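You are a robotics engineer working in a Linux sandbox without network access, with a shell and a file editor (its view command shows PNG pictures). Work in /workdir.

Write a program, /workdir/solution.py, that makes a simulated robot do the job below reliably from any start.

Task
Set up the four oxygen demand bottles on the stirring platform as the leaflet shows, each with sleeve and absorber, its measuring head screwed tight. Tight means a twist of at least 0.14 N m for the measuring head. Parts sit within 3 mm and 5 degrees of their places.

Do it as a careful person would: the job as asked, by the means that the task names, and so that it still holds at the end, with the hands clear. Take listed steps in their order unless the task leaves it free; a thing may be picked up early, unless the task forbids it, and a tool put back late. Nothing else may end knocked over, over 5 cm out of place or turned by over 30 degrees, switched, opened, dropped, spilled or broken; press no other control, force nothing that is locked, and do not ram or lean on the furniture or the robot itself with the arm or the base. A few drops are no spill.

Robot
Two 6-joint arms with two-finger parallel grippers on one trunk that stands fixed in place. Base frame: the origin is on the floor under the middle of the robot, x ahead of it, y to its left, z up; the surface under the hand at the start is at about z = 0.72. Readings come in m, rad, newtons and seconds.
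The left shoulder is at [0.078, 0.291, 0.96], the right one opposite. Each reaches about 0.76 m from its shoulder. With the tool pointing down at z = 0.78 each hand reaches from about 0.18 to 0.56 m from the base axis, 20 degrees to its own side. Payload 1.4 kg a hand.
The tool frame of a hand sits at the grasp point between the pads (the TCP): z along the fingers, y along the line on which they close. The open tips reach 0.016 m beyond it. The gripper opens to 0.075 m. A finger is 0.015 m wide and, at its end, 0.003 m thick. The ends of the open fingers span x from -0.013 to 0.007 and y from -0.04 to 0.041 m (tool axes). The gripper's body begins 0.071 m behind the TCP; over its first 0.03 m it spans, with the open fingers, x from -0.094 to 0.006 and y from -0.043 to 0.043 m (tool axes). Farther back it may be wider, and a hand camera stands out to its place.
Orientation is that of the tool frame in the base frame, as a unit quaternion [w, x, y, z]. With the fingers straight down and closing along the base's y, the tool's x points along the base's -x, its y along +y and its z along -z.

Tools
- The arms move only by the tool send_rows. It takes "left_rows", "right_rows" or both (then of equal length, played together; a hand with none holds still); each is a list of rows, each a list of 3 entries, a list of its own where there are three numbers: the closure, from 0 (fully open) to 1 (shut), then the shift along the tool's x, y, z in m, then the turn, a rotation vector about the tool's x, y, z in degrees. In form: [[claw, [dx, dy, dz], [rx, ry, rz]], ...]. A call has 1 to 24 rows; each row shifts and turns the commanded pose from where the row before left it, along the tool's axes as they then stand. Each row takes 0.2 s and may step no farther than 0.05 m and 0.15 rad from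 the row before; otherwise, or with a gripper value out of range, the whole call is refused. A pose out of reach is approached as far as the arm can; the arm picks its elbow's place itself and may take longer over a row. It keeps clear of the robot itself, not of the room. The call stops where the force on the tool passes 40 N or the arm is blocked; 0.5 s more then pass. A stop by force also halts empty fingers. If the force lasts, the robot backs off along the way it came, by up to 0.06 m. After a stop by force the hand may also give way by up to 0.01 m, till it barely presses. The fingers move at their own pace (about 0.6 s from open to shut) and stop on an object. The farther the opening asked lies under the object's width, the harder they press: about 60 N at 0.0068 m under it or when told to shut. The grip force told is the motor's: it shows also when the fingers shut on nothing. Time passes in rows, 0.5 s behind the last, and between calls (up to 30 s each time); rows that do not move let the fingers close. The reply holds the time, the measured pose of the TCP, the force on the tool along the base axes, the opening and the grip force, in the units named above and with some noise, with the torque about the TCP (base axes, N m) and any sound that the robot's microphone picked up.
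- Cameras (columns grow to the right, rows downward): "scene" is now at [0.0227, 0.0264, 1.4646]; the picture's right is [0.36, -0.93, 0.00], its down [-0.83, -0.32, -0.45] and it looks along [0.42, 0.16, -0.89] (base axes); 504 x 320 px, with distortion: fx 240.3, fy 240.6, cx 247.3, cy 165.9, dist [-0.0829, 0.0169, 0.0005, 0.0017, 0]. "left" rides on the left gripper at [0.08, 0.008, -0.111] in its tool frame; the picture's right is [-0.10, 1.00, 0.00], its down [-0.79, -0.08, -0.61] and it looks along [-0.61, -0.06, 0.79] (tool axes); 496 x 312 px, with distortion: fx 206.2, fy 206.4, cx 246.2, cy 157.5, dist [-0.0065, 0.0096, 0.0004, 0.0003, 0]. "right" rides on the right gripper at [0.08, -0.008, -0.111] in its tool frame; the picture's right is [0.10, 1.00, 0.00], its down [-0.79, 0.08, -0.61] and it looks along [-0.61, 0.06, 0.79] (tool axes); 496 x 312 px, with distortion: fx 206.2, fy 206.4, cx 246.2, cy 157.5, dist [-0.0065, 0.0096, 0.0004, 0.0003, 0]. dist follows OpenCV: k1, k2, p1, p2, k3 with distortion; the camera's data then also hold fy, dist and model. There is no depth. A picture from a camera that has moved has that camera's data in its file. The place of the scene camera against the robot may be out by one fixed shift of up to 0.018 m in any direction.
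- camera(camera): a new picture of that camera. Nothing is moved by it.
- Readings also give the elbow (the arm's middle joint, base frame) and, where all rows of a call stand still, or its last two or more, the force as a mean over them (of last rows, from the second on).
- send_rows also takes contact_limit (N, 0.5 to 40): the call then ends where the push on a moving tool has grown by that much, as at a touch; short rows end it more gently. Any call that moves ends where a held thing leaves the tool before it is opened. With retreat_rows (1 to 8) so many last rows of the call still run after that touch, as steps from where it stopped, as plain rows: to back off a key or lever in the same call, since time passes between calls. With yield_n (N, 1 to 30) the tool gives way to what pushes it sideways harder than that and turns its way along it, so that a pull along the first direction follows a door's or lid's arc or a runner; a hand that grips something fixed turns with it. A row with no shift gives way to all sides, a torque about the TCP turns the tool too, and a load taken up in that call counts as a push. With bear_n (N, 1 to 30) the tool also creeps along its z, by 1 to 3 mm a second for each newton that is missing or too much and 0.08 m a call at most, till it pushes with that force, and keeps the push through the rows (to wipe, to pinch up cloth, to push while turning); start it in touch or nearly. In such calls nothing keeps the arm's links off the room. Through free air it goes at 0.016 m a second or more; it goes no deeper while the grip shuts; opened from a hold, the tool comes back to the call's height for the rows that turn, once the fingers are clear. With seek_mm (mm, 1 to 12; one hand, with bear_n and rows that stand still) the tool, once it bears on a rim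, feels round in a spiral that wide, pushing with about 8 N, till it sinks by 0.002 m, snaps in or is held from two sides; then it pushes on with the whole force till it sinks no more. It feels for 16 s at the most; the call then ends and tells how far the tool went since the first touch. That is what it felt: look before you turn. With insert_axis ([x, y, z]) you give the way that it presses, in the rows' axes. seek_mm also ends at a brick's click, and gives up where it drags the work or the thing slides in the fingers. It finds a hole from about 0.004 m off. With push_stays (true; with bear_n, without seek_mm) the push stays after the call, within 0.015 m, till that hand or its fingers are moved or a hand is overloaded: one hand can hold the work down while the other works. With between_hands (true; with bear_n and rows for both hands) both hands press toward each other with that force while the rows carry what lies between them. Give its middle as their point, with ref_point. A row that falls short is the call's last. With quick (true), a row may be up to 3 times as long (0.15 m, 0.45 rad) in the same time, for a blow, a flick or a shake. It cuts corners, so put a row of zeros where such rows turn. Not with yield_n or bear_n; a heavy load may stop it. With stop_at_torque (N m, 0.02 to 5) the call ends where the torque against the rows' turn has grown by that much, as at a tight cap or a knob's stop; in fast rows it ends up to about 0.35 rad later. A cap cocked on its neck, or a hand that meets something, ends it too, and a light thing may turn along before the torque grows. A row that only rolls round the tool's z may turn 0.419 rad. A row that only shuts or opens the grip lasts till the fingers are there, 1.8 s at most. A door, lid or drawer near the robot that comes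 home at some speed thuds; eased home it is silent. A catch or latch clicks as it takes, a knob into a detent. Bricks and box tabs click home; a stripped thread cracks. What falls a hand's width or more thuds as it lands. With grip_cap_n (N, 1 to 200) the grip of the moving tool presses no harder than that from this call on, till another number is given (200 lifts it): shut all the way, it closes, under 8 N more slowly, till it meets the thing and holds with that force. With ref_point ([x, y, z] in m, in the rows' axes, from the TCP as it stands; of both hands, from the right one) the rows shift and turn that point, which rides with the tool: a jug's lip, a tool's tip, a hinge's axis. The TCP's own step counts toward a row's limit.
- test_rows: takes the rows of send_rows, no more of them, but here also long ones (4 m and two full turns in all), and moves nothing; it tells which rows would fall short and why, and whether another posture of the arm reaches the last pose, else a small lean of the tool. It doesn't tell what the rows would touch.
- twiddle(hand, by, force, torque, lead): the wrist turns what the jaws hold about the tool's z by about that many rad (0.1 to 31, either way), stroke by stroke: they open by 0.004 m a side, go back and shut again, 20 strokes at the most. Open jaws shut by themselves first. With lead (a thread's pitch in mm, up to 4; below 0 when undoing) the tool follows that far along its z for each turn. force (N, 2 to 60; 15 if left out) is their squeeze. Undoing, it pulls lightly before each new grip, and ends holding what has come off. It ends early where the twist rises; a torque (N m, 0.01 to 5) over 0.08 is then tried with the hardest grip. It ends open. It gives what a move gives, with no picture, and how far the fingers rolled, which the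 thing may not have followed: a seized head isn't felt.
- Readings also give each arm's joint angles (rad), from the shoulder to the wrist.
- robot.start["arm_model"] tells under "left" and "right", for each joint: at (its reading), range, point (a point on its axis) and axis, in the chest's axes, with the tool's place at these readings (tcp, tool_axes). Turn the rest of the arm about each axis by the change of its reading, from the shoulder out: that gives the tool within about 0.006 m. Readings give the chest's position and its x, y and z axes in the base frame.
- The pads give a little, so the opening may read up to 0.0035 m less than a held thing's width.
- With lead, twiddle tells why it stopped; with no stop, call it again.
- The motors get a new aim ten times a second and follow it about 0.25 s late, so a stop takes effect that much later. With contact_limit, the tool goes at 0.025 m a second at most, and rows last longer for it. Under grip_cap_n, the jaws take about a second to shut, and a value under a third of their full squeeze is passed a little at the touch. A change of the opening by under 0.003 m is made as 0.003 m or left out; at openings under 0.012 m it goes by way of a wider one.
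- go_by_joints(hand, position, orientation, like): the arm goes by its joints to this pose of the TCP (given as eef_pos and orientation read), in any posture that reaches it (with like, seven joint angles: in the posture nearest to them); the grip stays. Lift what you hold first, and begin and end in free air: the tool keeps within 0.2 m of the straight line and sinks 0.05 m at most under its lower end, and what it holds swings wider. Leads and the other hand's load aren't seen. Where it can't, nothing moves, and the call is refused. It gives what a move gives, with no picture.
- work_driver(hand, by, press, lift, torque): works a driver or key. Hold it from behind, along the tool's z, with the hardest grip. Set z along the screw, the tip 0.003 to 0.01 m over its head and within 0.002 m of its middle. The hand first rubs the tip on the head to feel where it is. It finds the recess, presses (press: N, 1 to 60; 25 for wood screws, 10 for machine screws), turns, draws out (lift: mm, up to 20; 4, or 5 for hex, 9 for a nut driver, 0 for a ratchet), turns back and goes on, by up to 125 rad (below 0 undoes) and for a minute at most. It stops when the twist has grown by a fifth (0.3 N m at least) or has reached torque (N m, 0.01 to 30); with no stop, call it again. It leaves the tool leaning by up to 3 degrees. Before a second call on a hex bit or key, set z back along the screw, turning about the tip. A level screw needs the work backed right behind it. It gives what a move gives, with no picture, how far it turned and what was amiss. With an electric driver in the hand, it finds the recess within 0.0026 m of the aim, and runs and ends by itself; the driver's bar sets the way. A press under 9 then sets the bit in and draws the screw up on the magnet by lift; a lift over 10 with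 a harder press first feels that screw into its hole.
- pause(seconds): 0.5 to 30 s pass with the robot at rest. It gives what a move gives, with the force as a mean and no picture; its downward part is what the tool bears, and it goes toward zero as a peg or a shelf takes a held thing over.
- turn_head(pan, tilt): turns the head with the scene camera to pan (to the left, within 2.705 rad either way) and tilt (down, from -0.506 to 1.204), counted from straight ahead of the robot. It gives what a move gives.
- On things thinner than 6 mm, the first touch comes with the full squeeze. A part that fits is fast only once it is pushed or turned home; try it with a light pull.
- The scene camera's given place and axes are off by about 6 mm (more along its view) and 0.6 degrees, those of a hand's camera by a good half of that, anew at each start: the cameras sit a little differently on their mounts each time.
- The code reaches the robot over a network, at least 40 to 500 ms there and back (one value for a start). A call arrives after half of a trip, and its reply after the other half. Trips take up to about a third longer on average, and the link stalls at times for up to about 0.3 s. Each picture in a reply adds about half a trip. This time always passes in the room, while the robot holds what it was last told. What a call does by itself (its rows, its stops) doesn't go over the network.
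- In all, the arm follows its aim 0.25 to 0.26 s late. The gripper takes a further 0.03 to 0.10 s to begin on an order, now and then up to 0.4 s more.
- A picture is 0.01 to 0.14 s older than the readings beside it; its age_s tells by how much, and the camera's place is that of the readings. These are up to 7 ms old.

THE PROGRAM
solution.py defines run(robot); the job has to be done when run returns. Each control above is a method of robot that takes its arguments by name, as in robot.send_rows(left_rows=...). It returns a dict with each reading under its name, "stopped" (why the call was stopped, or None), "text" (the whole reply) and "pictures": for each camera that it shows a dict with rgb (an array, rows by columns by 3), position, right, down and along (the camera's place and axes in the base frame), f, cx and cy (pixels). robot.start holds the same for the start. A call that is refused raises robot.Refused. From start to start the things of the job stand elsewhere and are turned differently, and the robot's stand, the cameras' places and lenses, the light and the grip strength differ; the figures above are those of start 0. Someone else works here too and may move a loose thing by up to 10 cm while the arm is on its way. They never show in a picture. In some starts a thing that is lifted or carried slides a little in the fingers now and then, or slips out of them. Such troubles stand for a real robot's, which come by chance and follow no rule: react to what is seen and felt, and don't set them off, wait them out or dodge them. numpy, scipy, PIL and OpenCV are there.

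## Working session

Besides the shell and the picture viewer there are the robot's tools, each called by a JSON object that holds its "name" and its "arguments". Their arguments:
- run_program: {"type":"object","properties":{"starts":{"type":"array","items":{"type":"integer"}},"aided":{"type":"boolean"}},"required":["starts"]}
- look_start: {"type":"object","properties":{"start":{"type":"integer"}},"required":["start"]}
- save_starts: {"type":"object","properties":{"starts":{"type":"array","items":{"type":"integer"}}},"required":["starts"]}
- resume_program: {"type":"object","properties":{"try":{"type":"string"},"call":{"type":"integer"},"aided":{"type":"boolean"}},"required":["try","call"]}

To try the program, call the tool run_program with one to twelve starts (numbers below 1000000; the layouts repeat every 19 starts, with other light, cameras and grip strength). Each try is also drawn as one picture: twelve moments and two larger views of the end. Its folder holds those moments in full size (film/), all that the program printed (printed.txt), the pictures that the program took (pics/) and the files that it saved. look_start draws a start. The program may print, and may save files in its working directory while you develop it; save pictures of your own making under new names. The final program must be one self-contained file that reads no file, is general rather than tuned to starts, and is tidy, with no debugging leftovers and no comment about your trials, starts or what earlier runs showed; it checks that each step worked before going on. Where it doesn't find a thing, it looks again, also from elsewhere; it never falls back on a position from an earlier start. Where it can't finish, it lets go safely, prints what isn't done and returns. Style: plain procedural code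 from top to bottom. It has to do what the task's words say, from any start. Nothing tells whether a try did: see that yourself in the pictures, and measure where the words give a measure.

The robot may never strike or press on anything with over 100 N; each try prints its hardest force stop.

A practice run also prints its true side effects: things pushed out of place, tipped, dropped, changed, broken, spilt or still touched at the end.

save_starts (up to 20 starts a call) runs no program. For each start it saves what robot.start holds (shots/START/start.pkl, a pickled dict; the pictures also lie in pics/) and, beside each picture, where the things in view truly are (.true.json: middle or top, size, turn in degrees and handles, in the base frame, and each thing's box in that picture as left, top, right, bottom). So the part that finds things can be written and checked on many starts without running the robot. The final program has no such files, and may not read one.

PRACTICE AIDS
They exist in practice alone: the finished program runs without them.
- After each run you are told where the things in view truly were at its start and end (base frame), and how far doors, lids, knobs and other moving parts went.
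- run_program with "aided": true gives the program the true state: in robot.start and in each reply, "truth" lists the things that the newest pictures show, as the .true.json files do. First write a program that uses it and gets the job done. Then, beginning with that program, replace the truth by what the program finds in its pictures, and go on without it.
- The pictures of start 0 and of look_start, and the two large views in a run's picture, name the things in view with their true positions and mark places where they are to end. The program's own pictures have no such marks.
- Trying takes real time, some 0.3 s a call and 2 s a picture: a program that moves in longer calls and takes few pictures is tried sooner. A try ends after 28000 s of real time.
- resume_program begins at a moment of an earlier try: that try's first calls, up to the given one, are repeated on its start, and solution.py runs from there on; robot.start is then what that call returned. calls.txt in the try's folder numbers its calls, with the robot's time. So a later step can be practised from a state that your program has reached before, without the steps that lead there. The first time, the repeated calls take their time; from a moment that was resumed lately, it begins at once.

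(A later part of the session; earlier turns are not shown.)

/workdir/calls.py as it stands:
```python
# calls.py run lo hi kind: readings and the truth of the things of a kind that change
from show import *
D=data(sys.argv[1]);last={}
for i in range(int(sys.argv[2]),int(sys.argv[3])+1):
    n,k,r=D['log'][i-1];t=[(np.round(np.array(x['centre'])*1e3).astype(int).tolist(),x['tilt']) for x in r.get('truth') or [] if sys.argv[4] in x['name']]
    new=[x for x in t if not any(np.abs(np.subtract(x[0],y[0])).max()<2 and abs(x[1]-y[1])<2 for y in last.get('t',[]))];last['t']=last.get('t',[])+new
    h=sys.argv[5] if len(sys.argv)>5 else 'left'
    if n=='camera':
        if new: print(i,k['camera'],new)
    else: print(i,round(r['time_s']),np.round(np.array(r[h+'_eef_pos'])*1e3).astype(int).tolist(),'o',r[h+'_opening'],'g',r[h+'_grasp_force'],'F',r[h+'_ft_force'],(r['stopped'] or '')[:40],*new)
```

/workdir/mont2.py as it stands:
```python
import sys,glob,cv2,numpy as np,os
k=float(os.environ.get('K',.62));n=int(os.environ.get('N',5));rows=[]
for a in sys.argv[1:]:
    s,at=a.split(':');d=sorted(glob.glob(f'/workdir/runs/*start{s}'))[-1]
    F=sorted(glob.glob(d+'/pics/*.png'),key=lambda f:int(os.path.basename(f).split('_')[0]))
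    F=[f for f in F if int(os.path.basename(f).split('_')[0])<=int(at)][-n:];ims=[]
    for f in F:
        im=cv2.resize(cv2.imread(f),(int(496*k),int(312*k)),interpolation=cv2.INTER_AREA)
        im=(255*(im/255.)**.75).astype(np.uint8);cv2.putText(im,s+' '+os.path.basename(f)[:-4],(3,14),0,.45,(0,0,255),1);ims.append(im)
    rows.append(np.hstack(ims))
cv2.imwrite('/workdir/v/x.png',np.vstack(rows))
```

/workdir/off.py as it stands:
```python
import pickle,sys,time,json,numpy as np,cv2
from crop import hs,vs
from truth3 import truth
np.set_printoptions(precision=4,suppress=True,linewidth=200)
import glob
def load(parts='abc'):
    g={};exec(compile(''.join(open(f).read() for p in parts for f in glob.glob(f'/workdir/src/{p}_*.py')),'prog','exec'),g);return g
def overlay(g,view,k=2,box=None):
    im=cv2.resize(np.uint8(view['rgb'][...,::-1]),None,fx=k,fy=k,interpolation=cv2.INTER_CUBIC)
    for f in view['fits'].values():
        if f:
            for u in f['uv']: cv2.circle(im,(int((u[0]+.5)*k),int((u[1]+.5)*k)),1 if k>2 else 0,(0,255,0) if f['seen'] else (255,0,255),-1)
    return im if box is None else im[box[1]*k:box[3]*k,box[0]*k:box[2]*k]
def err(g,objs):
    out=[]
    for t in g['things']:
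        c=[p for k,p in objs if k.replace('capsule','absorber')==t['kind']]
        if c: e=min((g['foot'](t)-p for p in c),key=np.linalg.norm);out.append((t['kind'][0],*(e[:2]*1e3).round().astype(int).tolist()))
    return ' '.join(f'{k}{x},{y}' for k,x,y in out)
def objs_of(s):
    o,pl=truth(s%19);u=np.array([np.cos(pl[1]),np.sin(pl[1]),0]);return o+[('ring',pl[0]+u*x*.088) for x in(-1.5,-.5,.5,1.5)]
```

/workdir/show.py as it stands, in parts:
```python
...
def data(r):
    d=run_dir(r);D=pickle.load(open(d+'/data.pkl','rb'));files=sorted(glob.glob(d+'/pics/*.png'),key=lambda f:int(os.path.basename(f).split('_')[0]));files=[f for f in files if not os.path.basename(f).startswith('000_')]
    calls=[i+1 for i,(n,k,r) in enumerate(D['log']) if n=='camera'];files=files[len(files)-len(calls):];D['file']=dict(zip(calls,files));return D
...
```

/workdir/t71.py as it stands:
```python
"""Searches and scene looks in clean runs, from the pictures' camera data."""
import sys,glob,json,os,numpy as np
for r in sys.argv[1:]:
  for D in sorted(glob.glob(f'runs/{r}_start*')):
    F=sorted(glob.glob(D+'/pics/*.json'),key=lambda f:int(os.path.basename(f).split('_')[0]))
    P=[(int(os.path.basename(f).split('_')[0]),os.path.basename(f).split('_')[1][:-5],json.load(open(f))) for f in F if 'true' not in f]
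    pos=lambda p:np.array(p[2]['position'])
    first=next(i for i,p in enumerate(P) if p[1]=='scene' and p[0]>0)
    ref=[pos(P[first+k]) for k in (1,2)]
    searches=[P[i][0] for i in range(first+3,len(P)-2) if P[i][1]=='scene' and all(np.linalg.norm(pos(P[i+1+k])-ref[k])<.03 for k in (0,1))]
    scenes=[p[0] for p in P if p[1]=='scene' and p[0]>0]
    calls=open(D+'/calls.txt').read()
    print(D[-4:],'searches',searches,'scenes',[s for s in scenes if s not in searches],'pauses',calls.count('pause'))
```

View /workdir/runs/061_start9518/film.png

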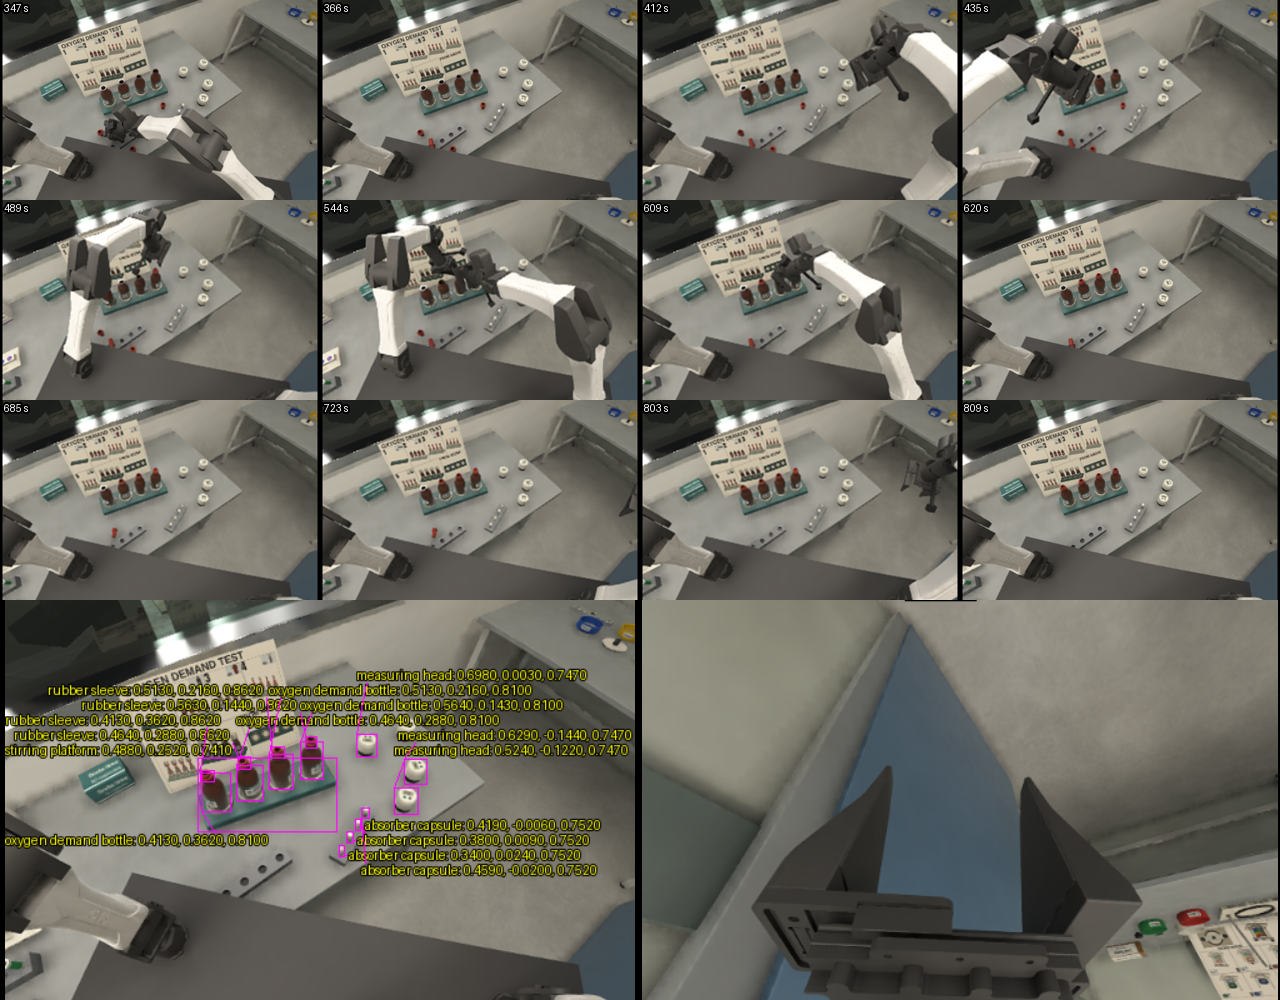

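```bash
cd /workdir && python3 calls.py 061 154 166 sleeve left | cut -c1-260; K=1.4 N=1 python3 show.py 061 $(python3 -c "
from show import *
D=data('061');print(*[n for n in D['file'] if 155<=n<=166])")
```

```text
154 scene [([464, 288, 862], 0), ([200, 276, 753], 90), ([563, 144, 862], 0), ([513, 216, 862], 0)]
155 622 [102, 538, 1029] o 0.0529 g 0.0 F [0.4, 1.3, -0.1] 
156 627 [201, 276, 812] o 0.0529 g 0.2 F [-0.2, 1.4, 1.0] 
158 629 [198, 277, 762] o 0.0529 g 0.0 F [0.2, -1.1, 1.3] 
159 630 [200, 277, 761] o 0.0529 g 0.0 F [0.7, -0.5, 0.7] 
161 631 [200, 277, 761] o 0.0529 g 0.0 F [-0.4, -0.6, 3.0] 
162 635 [201, 277, 761] o 0.0187 g 6.0 F [-0.7, -0.4, 1.0] 
163 637 [201, 278, 808] o 0.0072 g 0.3 F [-1.1, -1.6, -2.8] stopped in row 8 (left hand): the held t ([257, 284, 733], 80)
164 638 [201, 278, 808] o 0.0 g 0.0 F [-0.2, 0.0, -0.3]  ([257, 286, 733], 81)
165 640 [201, 278, 808] o 0.0518 g 0.0 F [-0.9, 0.7, -1.0] 
166 642 [201, 278, 858] o 0.0518 g 0.1 F [0.8, -0.1, -2.1] 
```

View /workdir/v/x.png

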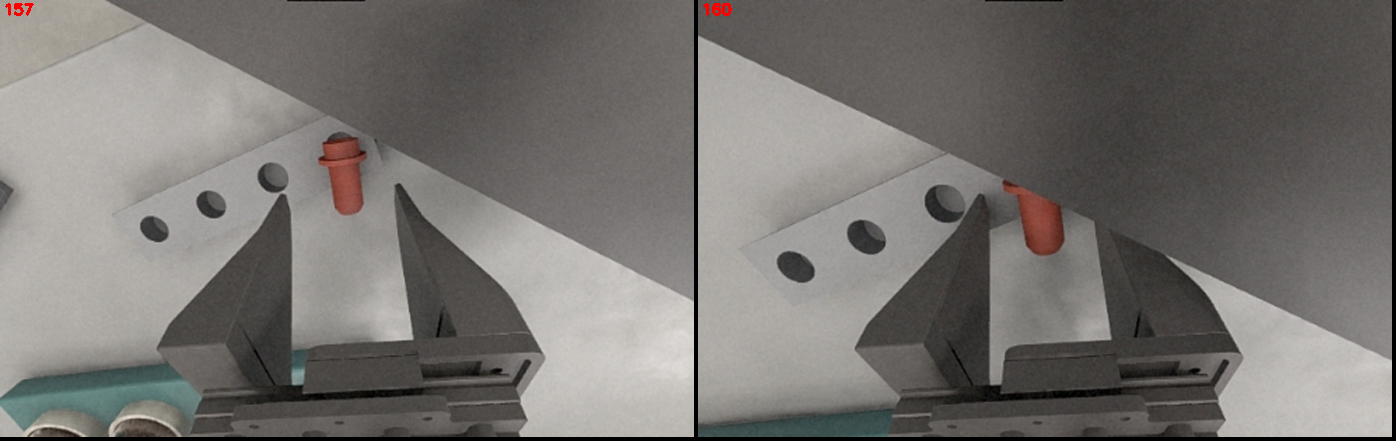

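```bash
cd /workdir && (timeout 200 python3 t73.py sleeve 1 | awk 'NR>1{print $4}' | sort | uniq -c); cat src/*.py > solution.py && cp solution.py solution_062.py && python3 -m pyflakes solution.py 2>/dev/null; python3 -c "compile(open('solution.py').read(),'s','exec');print('ok')"; grep -n -i -E "open\(|pickle|truth|debug|json|\bos\b|earlier run|start [0-9]" solution.py; grep -n "print(" solution.py
```

```text
     21 D
      3 S
      3 X
     10 dD
ok
2307:        print('Not done: ' + '; '.join(notes))
2309:        print('Done: four bottles set up, with their heads tight.')
```

{"name": "run_program", "arguments": {"starts": [9555,9556,9557,9558,9559,9560,9561,9562,9563,9564]}}

```text
start 9555: the program ran to its end; ended at 2038 s after 1230 calls; force stops 0; side effects: none; picture: runs/062_start9555/film.png
truly, at the start (base frame, m): stirring platform middle [0.426, 0.115, 0.741], turned -90.0 degrees; oxygen demand bottle middle [0.359, 0.423, 0.782], turned 116.0 degrees; rubber sleeve middle [0.347, 0.338, 0.743], turned -25.0 degrees; absorber capsule middle [0.267, 0.109, 0.752], turned -87.0 degrees; oxygen demand bottle middle [0.24, 0.451, 0.782], turned 58.0 degrees; rubber sleeve middle [0.206, 0.07, 0.743], turned -18.0 degrees; absorber capsule middle [0.269, 0.067, 0.752], turned -87.0 degrees; rubber sleeve middle [0.334, -0.165, 0.743], turned -49.0 degrees; absorber capsule middle [0.271, 0.025, 0.752], turned -87.0 degrees; oxygen demand bottle middle [0.5, 0.403, 0.782], turned -61.0 degrees; rubber sleeve middle [0.334, 0.168, 0.743], turned -82.0 degrees; absorber capsule middle [0.273, -0.017, 0.752], turned -87.0 degrees; measuring head middle [0.522, -0.123, 0.747], turned -62.0 degrees; measuring head middle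 [0.411, -0.143, 0.747], turned 154.0 degrees; measuring head middle [0.381, -0.274, 0.747], turned 8.0 degrees; measuring head middle [0.228, -0.098, 0.747], turned -92.0 degrees
truly, at the end (base frame, m): stirring platform middle [0.426, 0.115, 0.741], turned -90.0 degrees; oxygen demand bottle middle [0.428, -0.017, 0.81], turned -81.0 degrees; oxygen demand bottle middle [0.425, 0.246, 0.81], turned -97.0 degrees; oxygen demand bottle middle [0.428, 0.07, 0.81], turned -137.0 degrees; oxygen demand bottle middle [0.426, 0.158, 0.81], turned 121.0 degrees; measuring head middle [0.428, -0.017, 0.886], turned -159.0 degrees; measuring head middle [0.426, 0.158, 0.886], turned 61.0 degrees; measuring head middle [0.428, 0.07, 0.886], turned -64.0 degrees; measuring head middle [0.425, 0.246, 0.886], turned -84.0 degrees; yellow stopcock middle [0.265, 0.825, 0.749], turned -90.0 degrees; sleeve holder middle [0.268, 0.25, 0.731], turned -90.0 degrees
Done: four bottles set up, with their heads tight.

start 9556: the program ran to its end; ended at 2684 s after 1294 calls; force stops 0; side effects: none; picture: runs/062_start9556/film.png
truly, at the start (base frame, m): stirring platform middle [0.488, 0.252, 0.741], turned 125.0 degrees; oxygen demand bottle middle [0.208, 0.467, 0.782], turned -148.0 degrees; rubber sleeve middle [0.238, 0.345, 0.743], turned 73.0 degrees; absorber capsule middle [0.34, 0.024, 0.752], turned -20.0 degrees; oxygen demand bottle middle [0.301, 0.419, 0.782], turned 47.0 degrees; rubber sleeve middle [0.227, 0.282, 0.743], turned 121.0 degrees; absorber capsule middle [0.38, 0.009, 0.752], turned -20.0 degrees; oxygen demand bottle middle [0.278, 0.544, 0.782], turned 70.0 degrees; rubber sleeve middle [0.447, 0.08, 0.743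], turned -117.0 degrees; absorber capsule middle [0.419, -0.006, 0.752], turned -20.0 degrees; oxygen demand bottle middle [0.126, 0.521, 0.782], turned 74.0 degrees; rubber sleeve middle [0.194, 0.17, 0.743], turned 106.0 degrees; absorber capsule middle [0.459, -0.02, 0.752], turned -20.0 degrees; measuring head middle [0.524, -0.122, 0.747], turned -95.0 degrees; measuring head middle [0.629, -0.144, 0.747], turned 23.0 degrees; measuring head middle [0.698, 0.003, 0.747], turned 96.0 degrees
truly, at the end (base frame, m): stirring platform middle [0.488, 0.252, 0.741], turned 125.0 degrees; oxygen demand bottle middle [0.413, 0.36, 0.81], turned 105.0 degrees; oxygen demand bottle middle [0.463, 0.287, 0.81], turned -151.0 degrees; oxygen demand bottle middle [0.514, 0.215, 0.81], turned -92.0 degrees; oxygen demand bottle middle [0.564, 0.143, 0.81], turned -84.0 degrees; measuring head middle [0.463, 0.287, 0.886], turned 142.0 degrees; measuring head middle [0.514, 0.215, 0.886], turned -64.0 degrees; measuring head middle [0.413, 0.36, 0.886], turned -26.0 degrees; measuring head middle [0.564, 0.143, 0.886], turned 44.0 degrees; green cartridge middle [-0.065, 0.649, 0.763], turned -45.0 degrees; orange cartridge middle [-0.093, 0.677, 0.763], turned -45.0 degrees; yellow stopcock middle [-0.148, 0.594, 0.749], turned -45.0 degrees; blue cartridge middle [-0.122, 0.706, 0.763], turned -45.0 degrees; purple stopcock middle [-0.177, 0.622, 0.749], turned -45.0 degrees; manifold lid middle [-0.037, 0.791, 0.736], turned -47.0 degrees; cartridge holder middle [-0.136, 0.72, 0.736], turned -45.0 degrees
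Done: four bottles set up, with their heads tight.

start 9557: the program ran to its end; ended at 2377 s after 1434 calls; force stops 0; side effects: none; picture: runs/062_start9557/film.png
truly, at the start (base frame, m): stirring platform middle [0.564, 0.13, 0.741], turned -86.0 degrees; oxygen demand bottle middle [0.642, 0.443, 0.782], turned 9.0 degrees; rubber sleeve middle [0.463, 0.381, 0.743], turned -30.0 degrees; absorber capsule middle [0.38, 0.063, 0.752], turned -62.0 degrees; oxygen demand bottle middle [0.633, 0.611, 0.782], turned 112.0 degrees; rubber sleeve middle [0.517, 0.396, 0.743], turned -96.0 degrees; absorber capsule middle [0.399, 0.025, 0.752], turned -62.0 degrees; oxygen demand bottle middle [0.502, 0.515, 0.782], turned -10.0 degrees; absorber capsule middle [0.419, -0.012, 0.752], turned -62.0 degrees; oxygen demand bottle middle [0.364, 0.434, 0.782], turned 98.0 degrees; rubber sleeve middle [0.487, -0.123, 0.743], turned 152.0 degrees; absorber capsule middle [0.438, -0.049, 0.752], turned -62.0 degrees; measuring head middle [0.31, -0.121, 0.747], turned 170.0 degrees; measuring head middle [0.362, -0.212, 0.747], turned -86.0 degrees; measuring head middle [0.757, -0.218, 0.747], turned 129.0 degrees; measuring head middle [0.632, -0.14, 0.747], turned -159.0 degrees
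truly, at the end (base frame, m): stirring platform middle [0.564, 0.13, 0.741], turned -86.0 degrees; oxygen demand bottle middle [0.574, -0.002, 0.81], turned -117.0 degrees; oxygen demand bottle middle [0.553, 0.262, 0.81], turned -38.0 degrees; oxygen demand bottle middle [0.561, 0.173, 0.81], turned -161.0 degrees; oxygen demand bottle middle [0.566, 0.085, 0.81], turned -40.0 degrees; measuring head middle [0.553, 0.262, 0.886], turned 149.0 degrees; measuring head middle [0.561, 0.173, 0.886], turned -159.0 degrees; measuring head middle [0.566, 0.085, 0.886], turned 116.0 degrees; measuring head middle [0.574, -0.002, 0.886], turned 158.0 degrees
Done: four bottles set up, with their heads tight.

start 9558: the program ran to its end; ended at 2241 s after 1320 calls; force stops 0; side effects: none; picture: runs/062_start9558/film.png
truly, at the start (base frame, m): stirring platform middle [0.452, 0.237, 0.741], turned -96.0 degrees; oxygen demand bottle middle [0.588, 0.207, 0.782], turned 88.0 degrees; rubber sleeve middle [0.247, 0.451, 0.743], turned 159.0 degrees; absorber capsule middle [0.324, 0.146, 0.752], turned -90.0 degrees; oxygen demand bottle middle [0.507, 0.68, 0.782], turned 178.0 degrees; rubber sleeve middle [0.332, 0.608, 0.743], turned -163.0 degrees; absorber capsule middle [0.324, 0.104, 0.752], turned -90.0 degrees; oxygen demand bottle middle [0.435, 0.585, 0.782], turned 16.0 degrees; rubber sleeve middle [0.485, 0.512, 0.743], turned 64.0 degrees; absorber capsule middle [0.323, 0.062, 0.752], turned -90.0 degrees; oxygen demand bottle middle [0.576, 0.543, 0.782], turned -159.0 degrees; rubber sleeve middle [0.323, 0.547, 0.743], turned -12.0 degrees; absorber capsule middle [0.323, 0.02, 0.752], turned -90.0 degrees; measuring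 head middle [0.597, -0.028, 0.747], turned 31.0 degrees; measuring head middle [0.468, -0.037, 0.747], turned -41.0 degrees; measuring head middle [0.489, -0.196, 0.747], turned -15.0 degrees
truly, at the end (base frame, m): stirring platform middle [0.452, 0.237, 0.741], turned -96.0 degrees; oxygen demand bottle middle [0.439, 0.104, 0.81], turned -60.0 degrees; oxygen demand bottle middle [0.456, 0.281, 0.81], turned 114.0 degrees; oxygen demand bottle middle [0.465, 0.367, 0.81], turned 24.0 degrees; oxygen demand bottle middle [0.448, 0.192, 0.81], turned -10.0 degrees; measuring head middle [0.439, 0.104, 0.886], turned -58.0 degrees; measuring head middle [0.456, 0.281, 0.886], turned 48.0 degrees; measuring head middle [0.448, 0.192, 0.886], turned -98.0 degrees; measuring head middle [0.465, 0.367, 0.886], turned -88.0 degrees; sleeve holder middle [0.318, 0.35, 0.731], turned -90.0 degrees
Done: four bottles set up, with their heads tight.

start 9559: the program ran to its end; ended at 2553 s after 1473 calls; force stops 0; side effects: none; picture: runs/062_start9559/film.png
truly, at the start (base frame, m): stirring platform middle [0.613, 0.06, 0.741], turned -105.0 degrees; oxygen demand bottle middle [0.356, 0.366, 0.782], turned -92.0 degrees; rubber sleeve middle [0.699, 0.316, 0.743], turned -42.0 degrees; absorber capsule middle [0.459, 0.005, 0.752], turned -120.0 degrees; oxygen demand bottle middle [0.742, 0.401, 0.782], turned 26.0 degrees; rubber sleeve middle [0.567, 0.334, 0.743], turned 141.0 degrees; absorber capsule middle [0.438, -0.031, 0.752], turned -120.0 degrees; oxygen demand bottle middle [0.443, 0.517, 0.782], turned 34.0 degrees; rubber sleeve middle [0.444, 0.403, 0.743], turned 122.0 degrees; absorber capsule middle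 [0.416, -0.067, 0.752], turned -120.0 degrees; oxygen demand bottle middle [0.779, 0.504, 0.782], turned -79.0 degrees; rubber sleeve middle [0.477, 0.071, 0.743], turned -2.0 degrees; absorber capsule middle [0.395, -0.104, 0.752], turned -120.0 degrees; measuring head middle [0.54, -0.211, 0.747], turned 61.0 degrees; measuring head middle [0.719, -0.226, 0.747], turned -2.0 degrees; measuring head middle [0.418, -0.24, 0.747], turned 163.0 degrees
truly, at the end (base frame, m): stirring platform middle [0.613, 0.06, 0.741], turned -105.0 degrees; oxygen demand bottle middle [0.602, 0.017, 0.81], turned 61.0 degrees; oxygen demand bottle middle [0.623, 0.102, 0.81], turned -97.0 degrees; oxygen demand bottle middle [0.58, -0.067, 0.81], turned -71.0 degrees; oxygen demand bottle middle [0.646, 0.187, 0.81], turned 157.0 degrees; measuring head middle [0.623, 0.102, 0.886], turned 85.0 degrees; measuring head middle [0.602, 0.017, 0.886], turned -74.0 degrees; measuring head middle [0.646, 0.187, 0.886], turned 143.0 degrees; measuring head middle [0.58, -0.067, 0.886], turned -26.0 degrees
Done: four bottles set up, with their heads tight.

start 9560: the program ran to its end; ended at 2547 s after 1393 calls; force stops 0; side effects: none; picture: runs/062_start9560/film.png
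truly, at the start (base frame, m): stirring platform middle [0.521, 0.054, 0.741], turned -91.0 degrees; oxygen demand bottle middle [0.694, 0.385, 0.782], turned -129.0 degrees; rubber sleeve middle [0.363, 0.016, 0.743], turned -117.0 degrees; absorber capsule middle [0.4, -0.059, 0.752], turned -109.0 degrees; oxygen demand bottle middle [0.476, 0.333, 0.782], turned 84.0 degrees; rubber sleeve middle [0.545, 0.458, 0.743], turned -144.0 degrees; absorber capsule middle [0.386, -0.099, 0.752], turned -109.0 degrees; oxygen demand bottle middle [0.46, 0.432, 0.782], turned 119.0 degrees; rubber sleeve middle [0.422, 0.01, 0.743], turned 90.0 degrees; absorber capsule middle [0.372, -0.138, 0.752], turned -109.0 degrees; oxygen demand bottle middle [0.66, 0.127, 0.782], turned 75.0 degrees; rubber sleeve middle [0.298, -0.102, 0.743], turned 77.0 degrees; absorber capsule middle [0.359, -0.178, 0.752], turned -109.0 degrees; measuring head middle [0.396, -0.297, 0.747], turned 153.0 degrees; measuring head middle [0.598, -0.383, 0.747], turned 13.0 degrees; measuring head middle [0.542, -0.209, 0.747], turned 75.0 degrees
truly, at the end (base frame, m): stirring platform middle [0.521, 0.054, 0.741], turned -91.0 degrees; oxygen demand bottle middle [0.521, 0.01, 0.81], turned 94.0 degrees; oxygen demand bottle middle [0.522, 0.098, 0.81], turned -98.0 degrees; oxygen demand bottle middle [0.523, 0.185, 0.81], turned -85.0 degrees; oxygen demand bottle middle [0.519, -0.078, 0.81], turned -31.0 degrees; measuring head middle [0.523, 0.185, 0.886], turned 52.0 degrees; measuring head middle [0.519, -0.078, 0.886], turned -12.0 degrees; measuring head middle [0.521, 0.01, 0.886], turned 33.0 degrees; measuring head middle [0.522, 0.098, 0.886], turned 7.0 degrees; yellow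 stopcock middle [0.365, 0.775, 0.749], turned -90.0 degrees
Done: four bottles set up, with their heads tight.

start 9561: the program ran to its end; ended at 2201 s after 1255 calls; force stops 0; side effects: none; picture: runs/062_start9561/film.png
truly, at the start (base frame, m): stirring platform middle [0.402, 0.016, 0.741], turned -93.0 degrees; oxygen demand bottle middle [0.498, 0.282, 0.782], turned 104.0 degrees; rubber sleeve middle [0.36, 0.258, 0.743], turned 88.0 degrees; absorber capsule middle [0.299, -0.019, 0.752], turned -94.0 degrees; oxygen demand bottle middle [0.579, 0.451, 0.782], turned 118.0 degrees; rubber sleeve middle [0.275, 0.105, 0.743], turned 81.0 degrees; absorber capsule middle [0.296, -0.061, 0.752], turned -94.0 degrees; oxygen demand bottle middle [0.247, 0.349, 0.782], turned -10.0 degrees; rubber sleeve middle [0.315, 0.311, 0.743], turned 94.0 degrees; absorber capsule middle [0.293, -0.103, 0.752], turned -94.0 degrees; oxygen demand bottle middle [0.428, 0.463, 0.782], turned -169.0 degrees; rubber sleeve middle [0.206, -0.138, 0.743], turned 103.0 degrees; absorber capsule middle [0.29, -0.145, 0.752], turned -94.0 degrees; measuring head middle [0.472, -0.32, 0.747], turned 107.0 degrees; measuring head middle [0.349, -0.381, 0.747], turned 80.0 degrees; measuring head middle [0.541, -0.217, 0.747], turned 146.0 degrees
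truly, at the end (base frame, m): stirring platform middle [0.402, 0.016, 0.741], turned -93.0 degrees; oxygen demand bottle middle [0.395, -0.117, 0.81], turned -75.0 degrees; oxygen demand bottle middle [0.404, 0.06, 0.81], turned -79.0 degrees; oxygen demand bottle middle [0.407, 0.148, 0.81], turned -124.0 degrees; oxygen demand bottle middle [0.401, -0.028, 0.81], turned 42.0 degrees; measuring head middle [0.404, 0.06, 0.886], turned 59.0 degrees; measuring head middle [0.401, -0.028, 0.886], turned 86.0 degrees; measuring head middle [0.407, 0.148, 0.886], turned 59.0 degrees; measuring head middle [0.395, -0.117, 0.886], turned 107.0 degrees; yellow stopcock middle [0.265, 0.725, 0.749], turned -90.0 degrees; purple stopcock middle [0.265, 0.765, 0.749], turned -90.0 degrees; green cartridge middle [0.363, 0.705, 0.763], turned -90.0 degrees; orange cartridge middle [0.363, 0.745, 0.763], turned -90.0 degrees; blue cartridge middle [0.363, 0.785, 0.763], turned -90.0 degrees; tap holder middle [0.268, 0.825, 0.729], turned -90.0 degrees
Done: four bottles set up, with their heads tight.

start 9562: the program ran to its end; ended at 2139 s after 1256 calls; force stops 0; side effects: none; picture: runs/062_start9562/film.png
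truly, at the start (base frame, m): stirring platform middle [0.479, 0.191, 0.741], turned -87.0 degrees; oxygen demand bottle middle [0.487, 0.58, 0.782], turned 144.0 degrees; rubber sleeve middle [0.651, 0.465, 0.743], turned 38.0 degrees; absorber capsule middle [0.349, 0.148, 0.752], turned -93.0 degrees; oxygen demand bottle middle [0.676, 0.536, 0.782], turned 180.0 degrees; rubber sleeve middle [0.423, 0.418, 0.743], turned -146.0 degrees; oxygen demand bottle middle [0.286, 0.634, 0.782], turned 74.0 degrees; rubber sleeve middle [0.295, 0.201, 0.743], turned 4.0 degrees; oxygen demand bottle middle [0.488, 0.474, 0.782], turned -177.0 degrees; rubber sleeve middle [0.586, 0.33, 0.743], turned -26.0 degrees; measuring head middle [0.316, -0.092, 0.747], turned 95.0 degrees; measuring head middle [0.559, -0.067, 0.747], turned -125.0 degrees; measuring head middle [0.46, -0.109, 0.747], turned -142.0 degrees; measuring head middle [0.424, -0.236, 0.747], turned -48.0 degrees; sleeve holder middle [0.318, 0.35, 0.731], turned -90.0 degrees; green cartridge middle [0.413, 0.905, 0.763], turned -90.0 degrees
truly, at the end (base frame, m): stirring platform middle [0.479, 0.191, 0.741], turned -87.0 degrees; oxygen demand bottle middle [0.477, 0.233, 0.81], turned -72.0 degrees; oxygen demand bottle middle [0.473, 0.323, 0.81], turned -9.0 degrees; oxygen demand bottle middle [0.487, 0.06, 0.81], turned -137.0 degrees; oxygen demand bottle middle [0.482, 0.147, 0.81], turned -30.0 degrees; measuring head middle [0.477, 0.233, 0.886], turned -31.0 degrees; measuring head middle [0.482, 0.147, 0.886], turned 132.0 degrees; measuring head middle [0.473, 0.323, 0.886], turned 133.0 degrees; measuring head middle [0.487, 0.06, 0.886], turned -128.0 degrees; sleeve holder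 middle [0.318, 0.35, 0.731], turned -90.0 degrees
Done: four bottles set up, with their heads tight.

start 9563: the program ran to its end; ended at 2062 s after 1249 calls; force stops 0; side effects: none; picture: runs/062_start9563/film.png
truly, at the start (base frame, m): stirring platform middle [0.521, 0.107, 0.741], turned -88.0 degrees; oxygen demand bottle middle [0.726, 0.361, 0.782], turned -145.0 degrees; rubber sleeve middle [0.426, 0.222, 0.743], turned -97.0 degrees; absorber capsule middle [0.389, 0.054, 0.752], turned -90.0 degrees; oxygen demand bottle middle [0.59, 0.388, 0.782], turned -170.0 degrees; rubber sleeve middle [0.421, 0.164, 0.743], turned -2.0 degrees; absorber capsule middle [0.389, 0.012, 0.752], turned -90.0 degrees; oxygen demand bottle middle [0.689, 0.459, 0.782], turned 6.0 degrees; rubber sleeve middle [0.321, 0.025, 0.743], turned 52.0 degrees; absorber capsule middle [0.389, -0.03, 0.752], turned -90.0 degrees; oxygen demand bottle middle [0.345, 0.402, 0.782], turned 75.0 degrees; rubber sleeve middle [0.483, 0.448, 0.743], turned 57.0 degrees; absorber capsule middle [0.389, -0.072, 0.752], turned -90.0 degrees; measuring head middle [0.505, -0.152, 0.747], turned 78.0 degrees; measuring head middle [0.667, -0.196, 0.747], turned -52.0 degrees; measuring head middle [0.423, -0.244, 0.747], turned -133.0 degrees
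truly, at the end (base frame, m): stirring platform middle [0.521, 0.107, 0.741], turned -88.0 degrees; oxygen demand bottle middle [0.518, 0.239, 0.81], turned 110.0 degrees; oxygen demand bottle middle [0.527, -0.025, 0.81], turned 64.0 degrees; oxygen demand bottle middle [0.52, 0.149, 0.81], turned -179.0 degrees; oxygen demand bottle middle [0.523, 0.062, 0.81], turned -80.0 degrees; measuring head middle [0.52, 0.149, 0.886], turned -48.0 degrees; measuring head middle [0.523, 0.062, 0.886], turned -92.0 degrees; measuring head middle [0.518, 0.239, 0.886], turned -158.0 degrees; measuring head middle [0.527, -0.025, 0.886], turned -109.0 degrees
Done: four bottles set up, with their heads tight.

start 9564: the program ran to its end; ended at 2709 s after 1587 calls; force stops 0; side effects: none; picture: runs/062_start9564/film.png
truly, at the start (base frame, m): stirring platform middle [0.478, 0.165, 0.741], turned -90.0 degrees; oxygen demand bottle middle [0.517, 0.52, 0.782], turned 162.0 degrees; rubber sleeve middle [0.389, 0.467, 0.743], turned 131.0 degrees; absorber capsule middle [0.257, 0.129, 0.752], turned -83.0 degrees; oxygen demand bottle middle [0.524, 0.692, 0.782], turned -132.0 degrees; rubber sleeve middle [0.58, 0.196, 0.743], turned -173.0 degrees; absorber capsule middle [0.262, 0.087, 0.752], turned -83.0 degrees; oxygen demand bottle middle [0.269, 0.493, 0.782], turned 21.0 degrees; rubber sleeve middle [0.378, 0.079, 0.743], turned 120.0 degrees; absorber capsule middle [0.267, 0.045, 0.752], turned -83.0 degrees; oxygen demand bottle middle [0.641, 0.457, 0.782], turned -34.0 degrees; rubber sleeve middle [0.366, -0.087, 0.743], turned 109.0 degrees; absorber capsule middle [0.272, 0.003, 0.752], turned -83.0 degrees; measuring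 head middle [0.577, -0.148, 0.747], turned 73.0 degrees; measuring head middle [0.481, -0.104, 0.747], turned 151.0 degrees; measuring head middle [0.46, -0.205, 0.747], turned 46.0 degrees
truly, at the end (base frame, m): stirring platform middle [0.478, 0.165, 0.741], turned -90.0 degrees; oxygen demand bottle middle [0.478, 0.12, 0.81], turned -46.0 degrees; oxygen demand bottle middle [0.479, 0.208, 0.81], turned 13.0 degrees; oxygen demand bottle middle [0.479, 0.032, 0.81], turned 114.0 degrees; oxygen demand bottle middle [0.477, 0.296, 0.81], turned 135.0 degrees; measuring head middle [0.479, 0.032, 0.886], turned -20.0 degrees; measuring head middle [0.477, 0.296, 0.886], turned 63.0 degrees; measuring head middle [0.478, 0.12, 0.886], turned -51.0 degrees; measuring head middle [0.479, 0.208, 0.886], turned -142.0 degrees; sleeve holder middle [0.318, 0.3, 0.731], turned -90.0 degrees
Done: four bottles set up, with their heads tight.
```

```bash
cd /workdir && cmp solution.py solution_062.py && cmp solution.py runs/062_start9564/solution.py && echo same; python3 t71.py 062; python3 - <<'E'
import cv2,glob,os,numpy as np
I=[]
for d in sorted(glob.glob('runs/062_start*')):
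    F=sorted(glob.glob(d+'/pics/*_scene.png'),key=lambda f:int(os.path.basename(f).split('_')[0]))
    x=cv2.imread(F[-1])[20:240,110:420];x=(255*(x/255.)**.75).astype(np.uint8)
    x=cv2.resize(x,None,fx=1.3,fy=1.3,interpolation=cv2.INTER_CUBIC);cv2.putText(x,d[-4:],(3,14),0,.5,(0,0,255),1);I.append(x)
I+=[np.zeros_like(I[0])]*2
cv2.imwrite('v/x.png',np.vstack([np.hstack(I[i:i+4]) for i in (0,4,8)]))
E
```

```text
same
9555 searches [] scenes [7, 34, 1297] pauses 0
9556 searches [] scenes [7, 49, 50, 1366] pauses 0
9557 searches [] scenes [7, 34, 1505] pauses 0
9558 searches [1026] scenes [7, 34, 1390] pauses 0
9559 searches [] scenes [7, 34, 1544] pauses 0
9560 searches [371] scenes [7, 34, 1467] pauses 0
9561 searches [804] scenes [7, 34, 1324] pauses 0
9562 searches [] scenes [6, 33, 1324] pauses 0
9563 searches [] scenes [7, 34, 1319] pauses 0
9564 searches [259, 639, 685] scenes [7, 34, 1661] pauses 3
```

View /workdir/v/x.png

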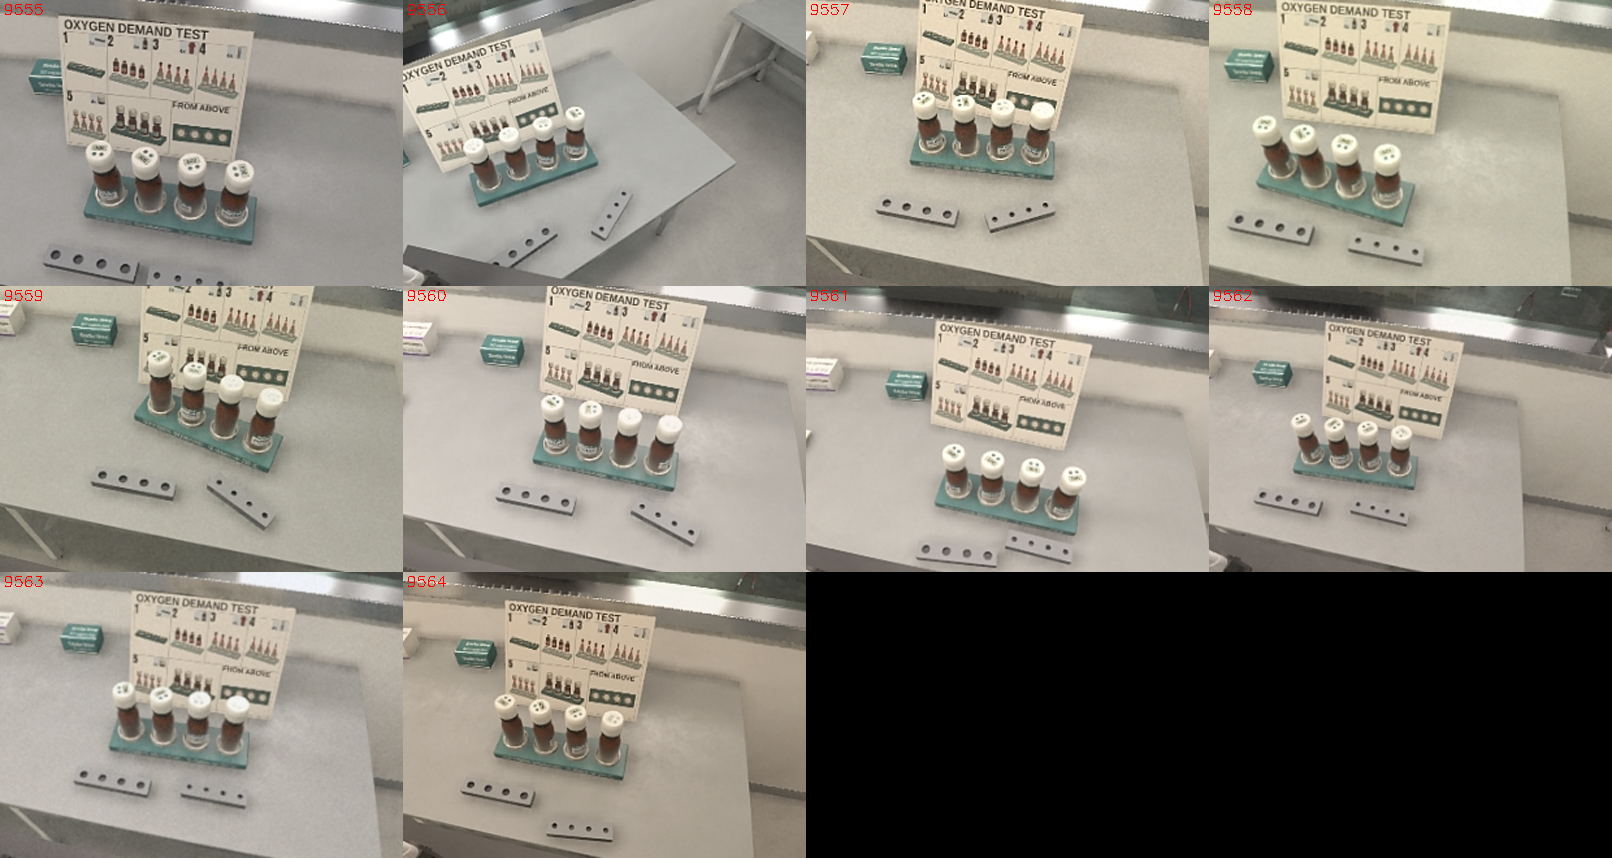

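```bash
cd /workdir && N=4 K=0.75 python3 mont2.py 9558:1026 9560:371 9561:804 9564:259 9564:639 9564:685; grep -n pause runs/062_start9564/calls.txt; for s in 9558 9560 9561; do echo $s $(grep -c pause runs/062_start$s/calls.txt); done
```

```text
189:189 230.2 s pause
580:580 866.9 s pause
625:625 964.5 s pause
9558 0
9560 0
9561 0
```

View /workdir/v/x.png

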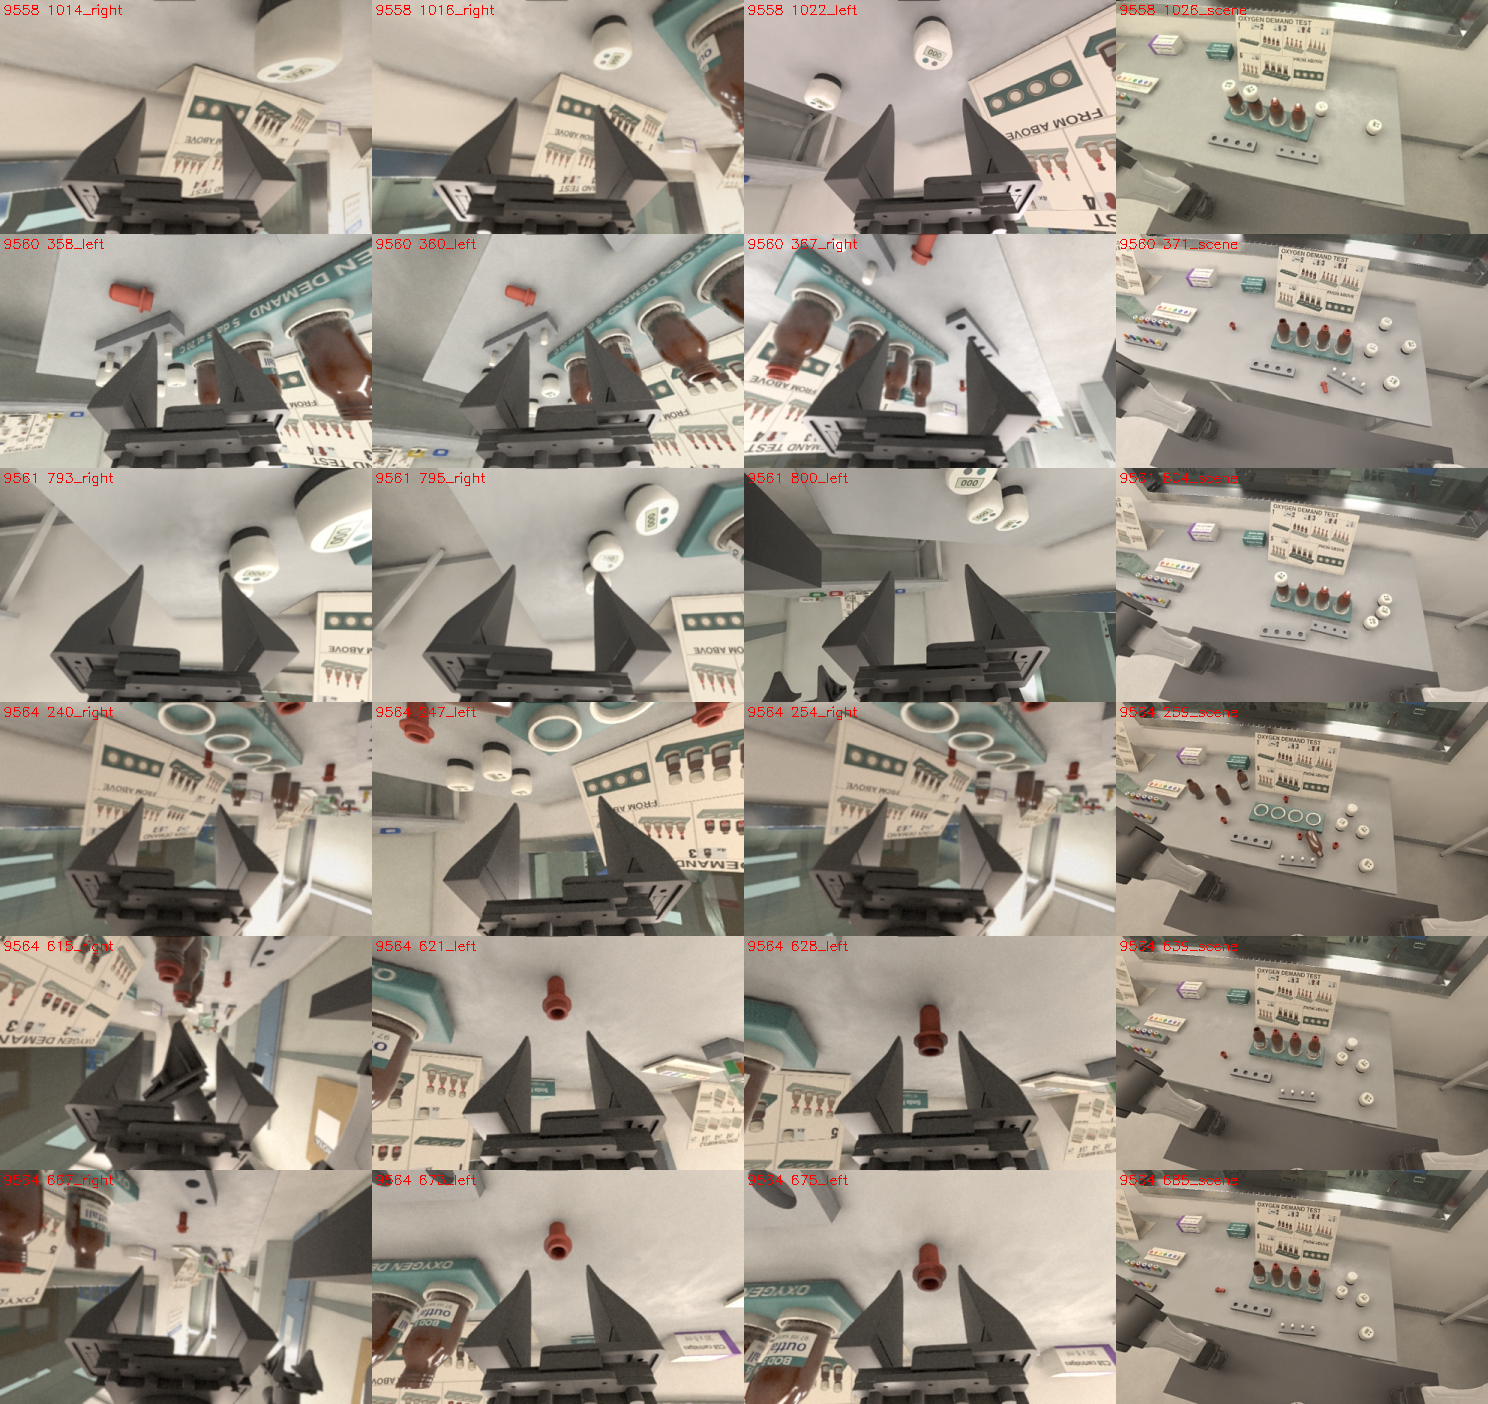

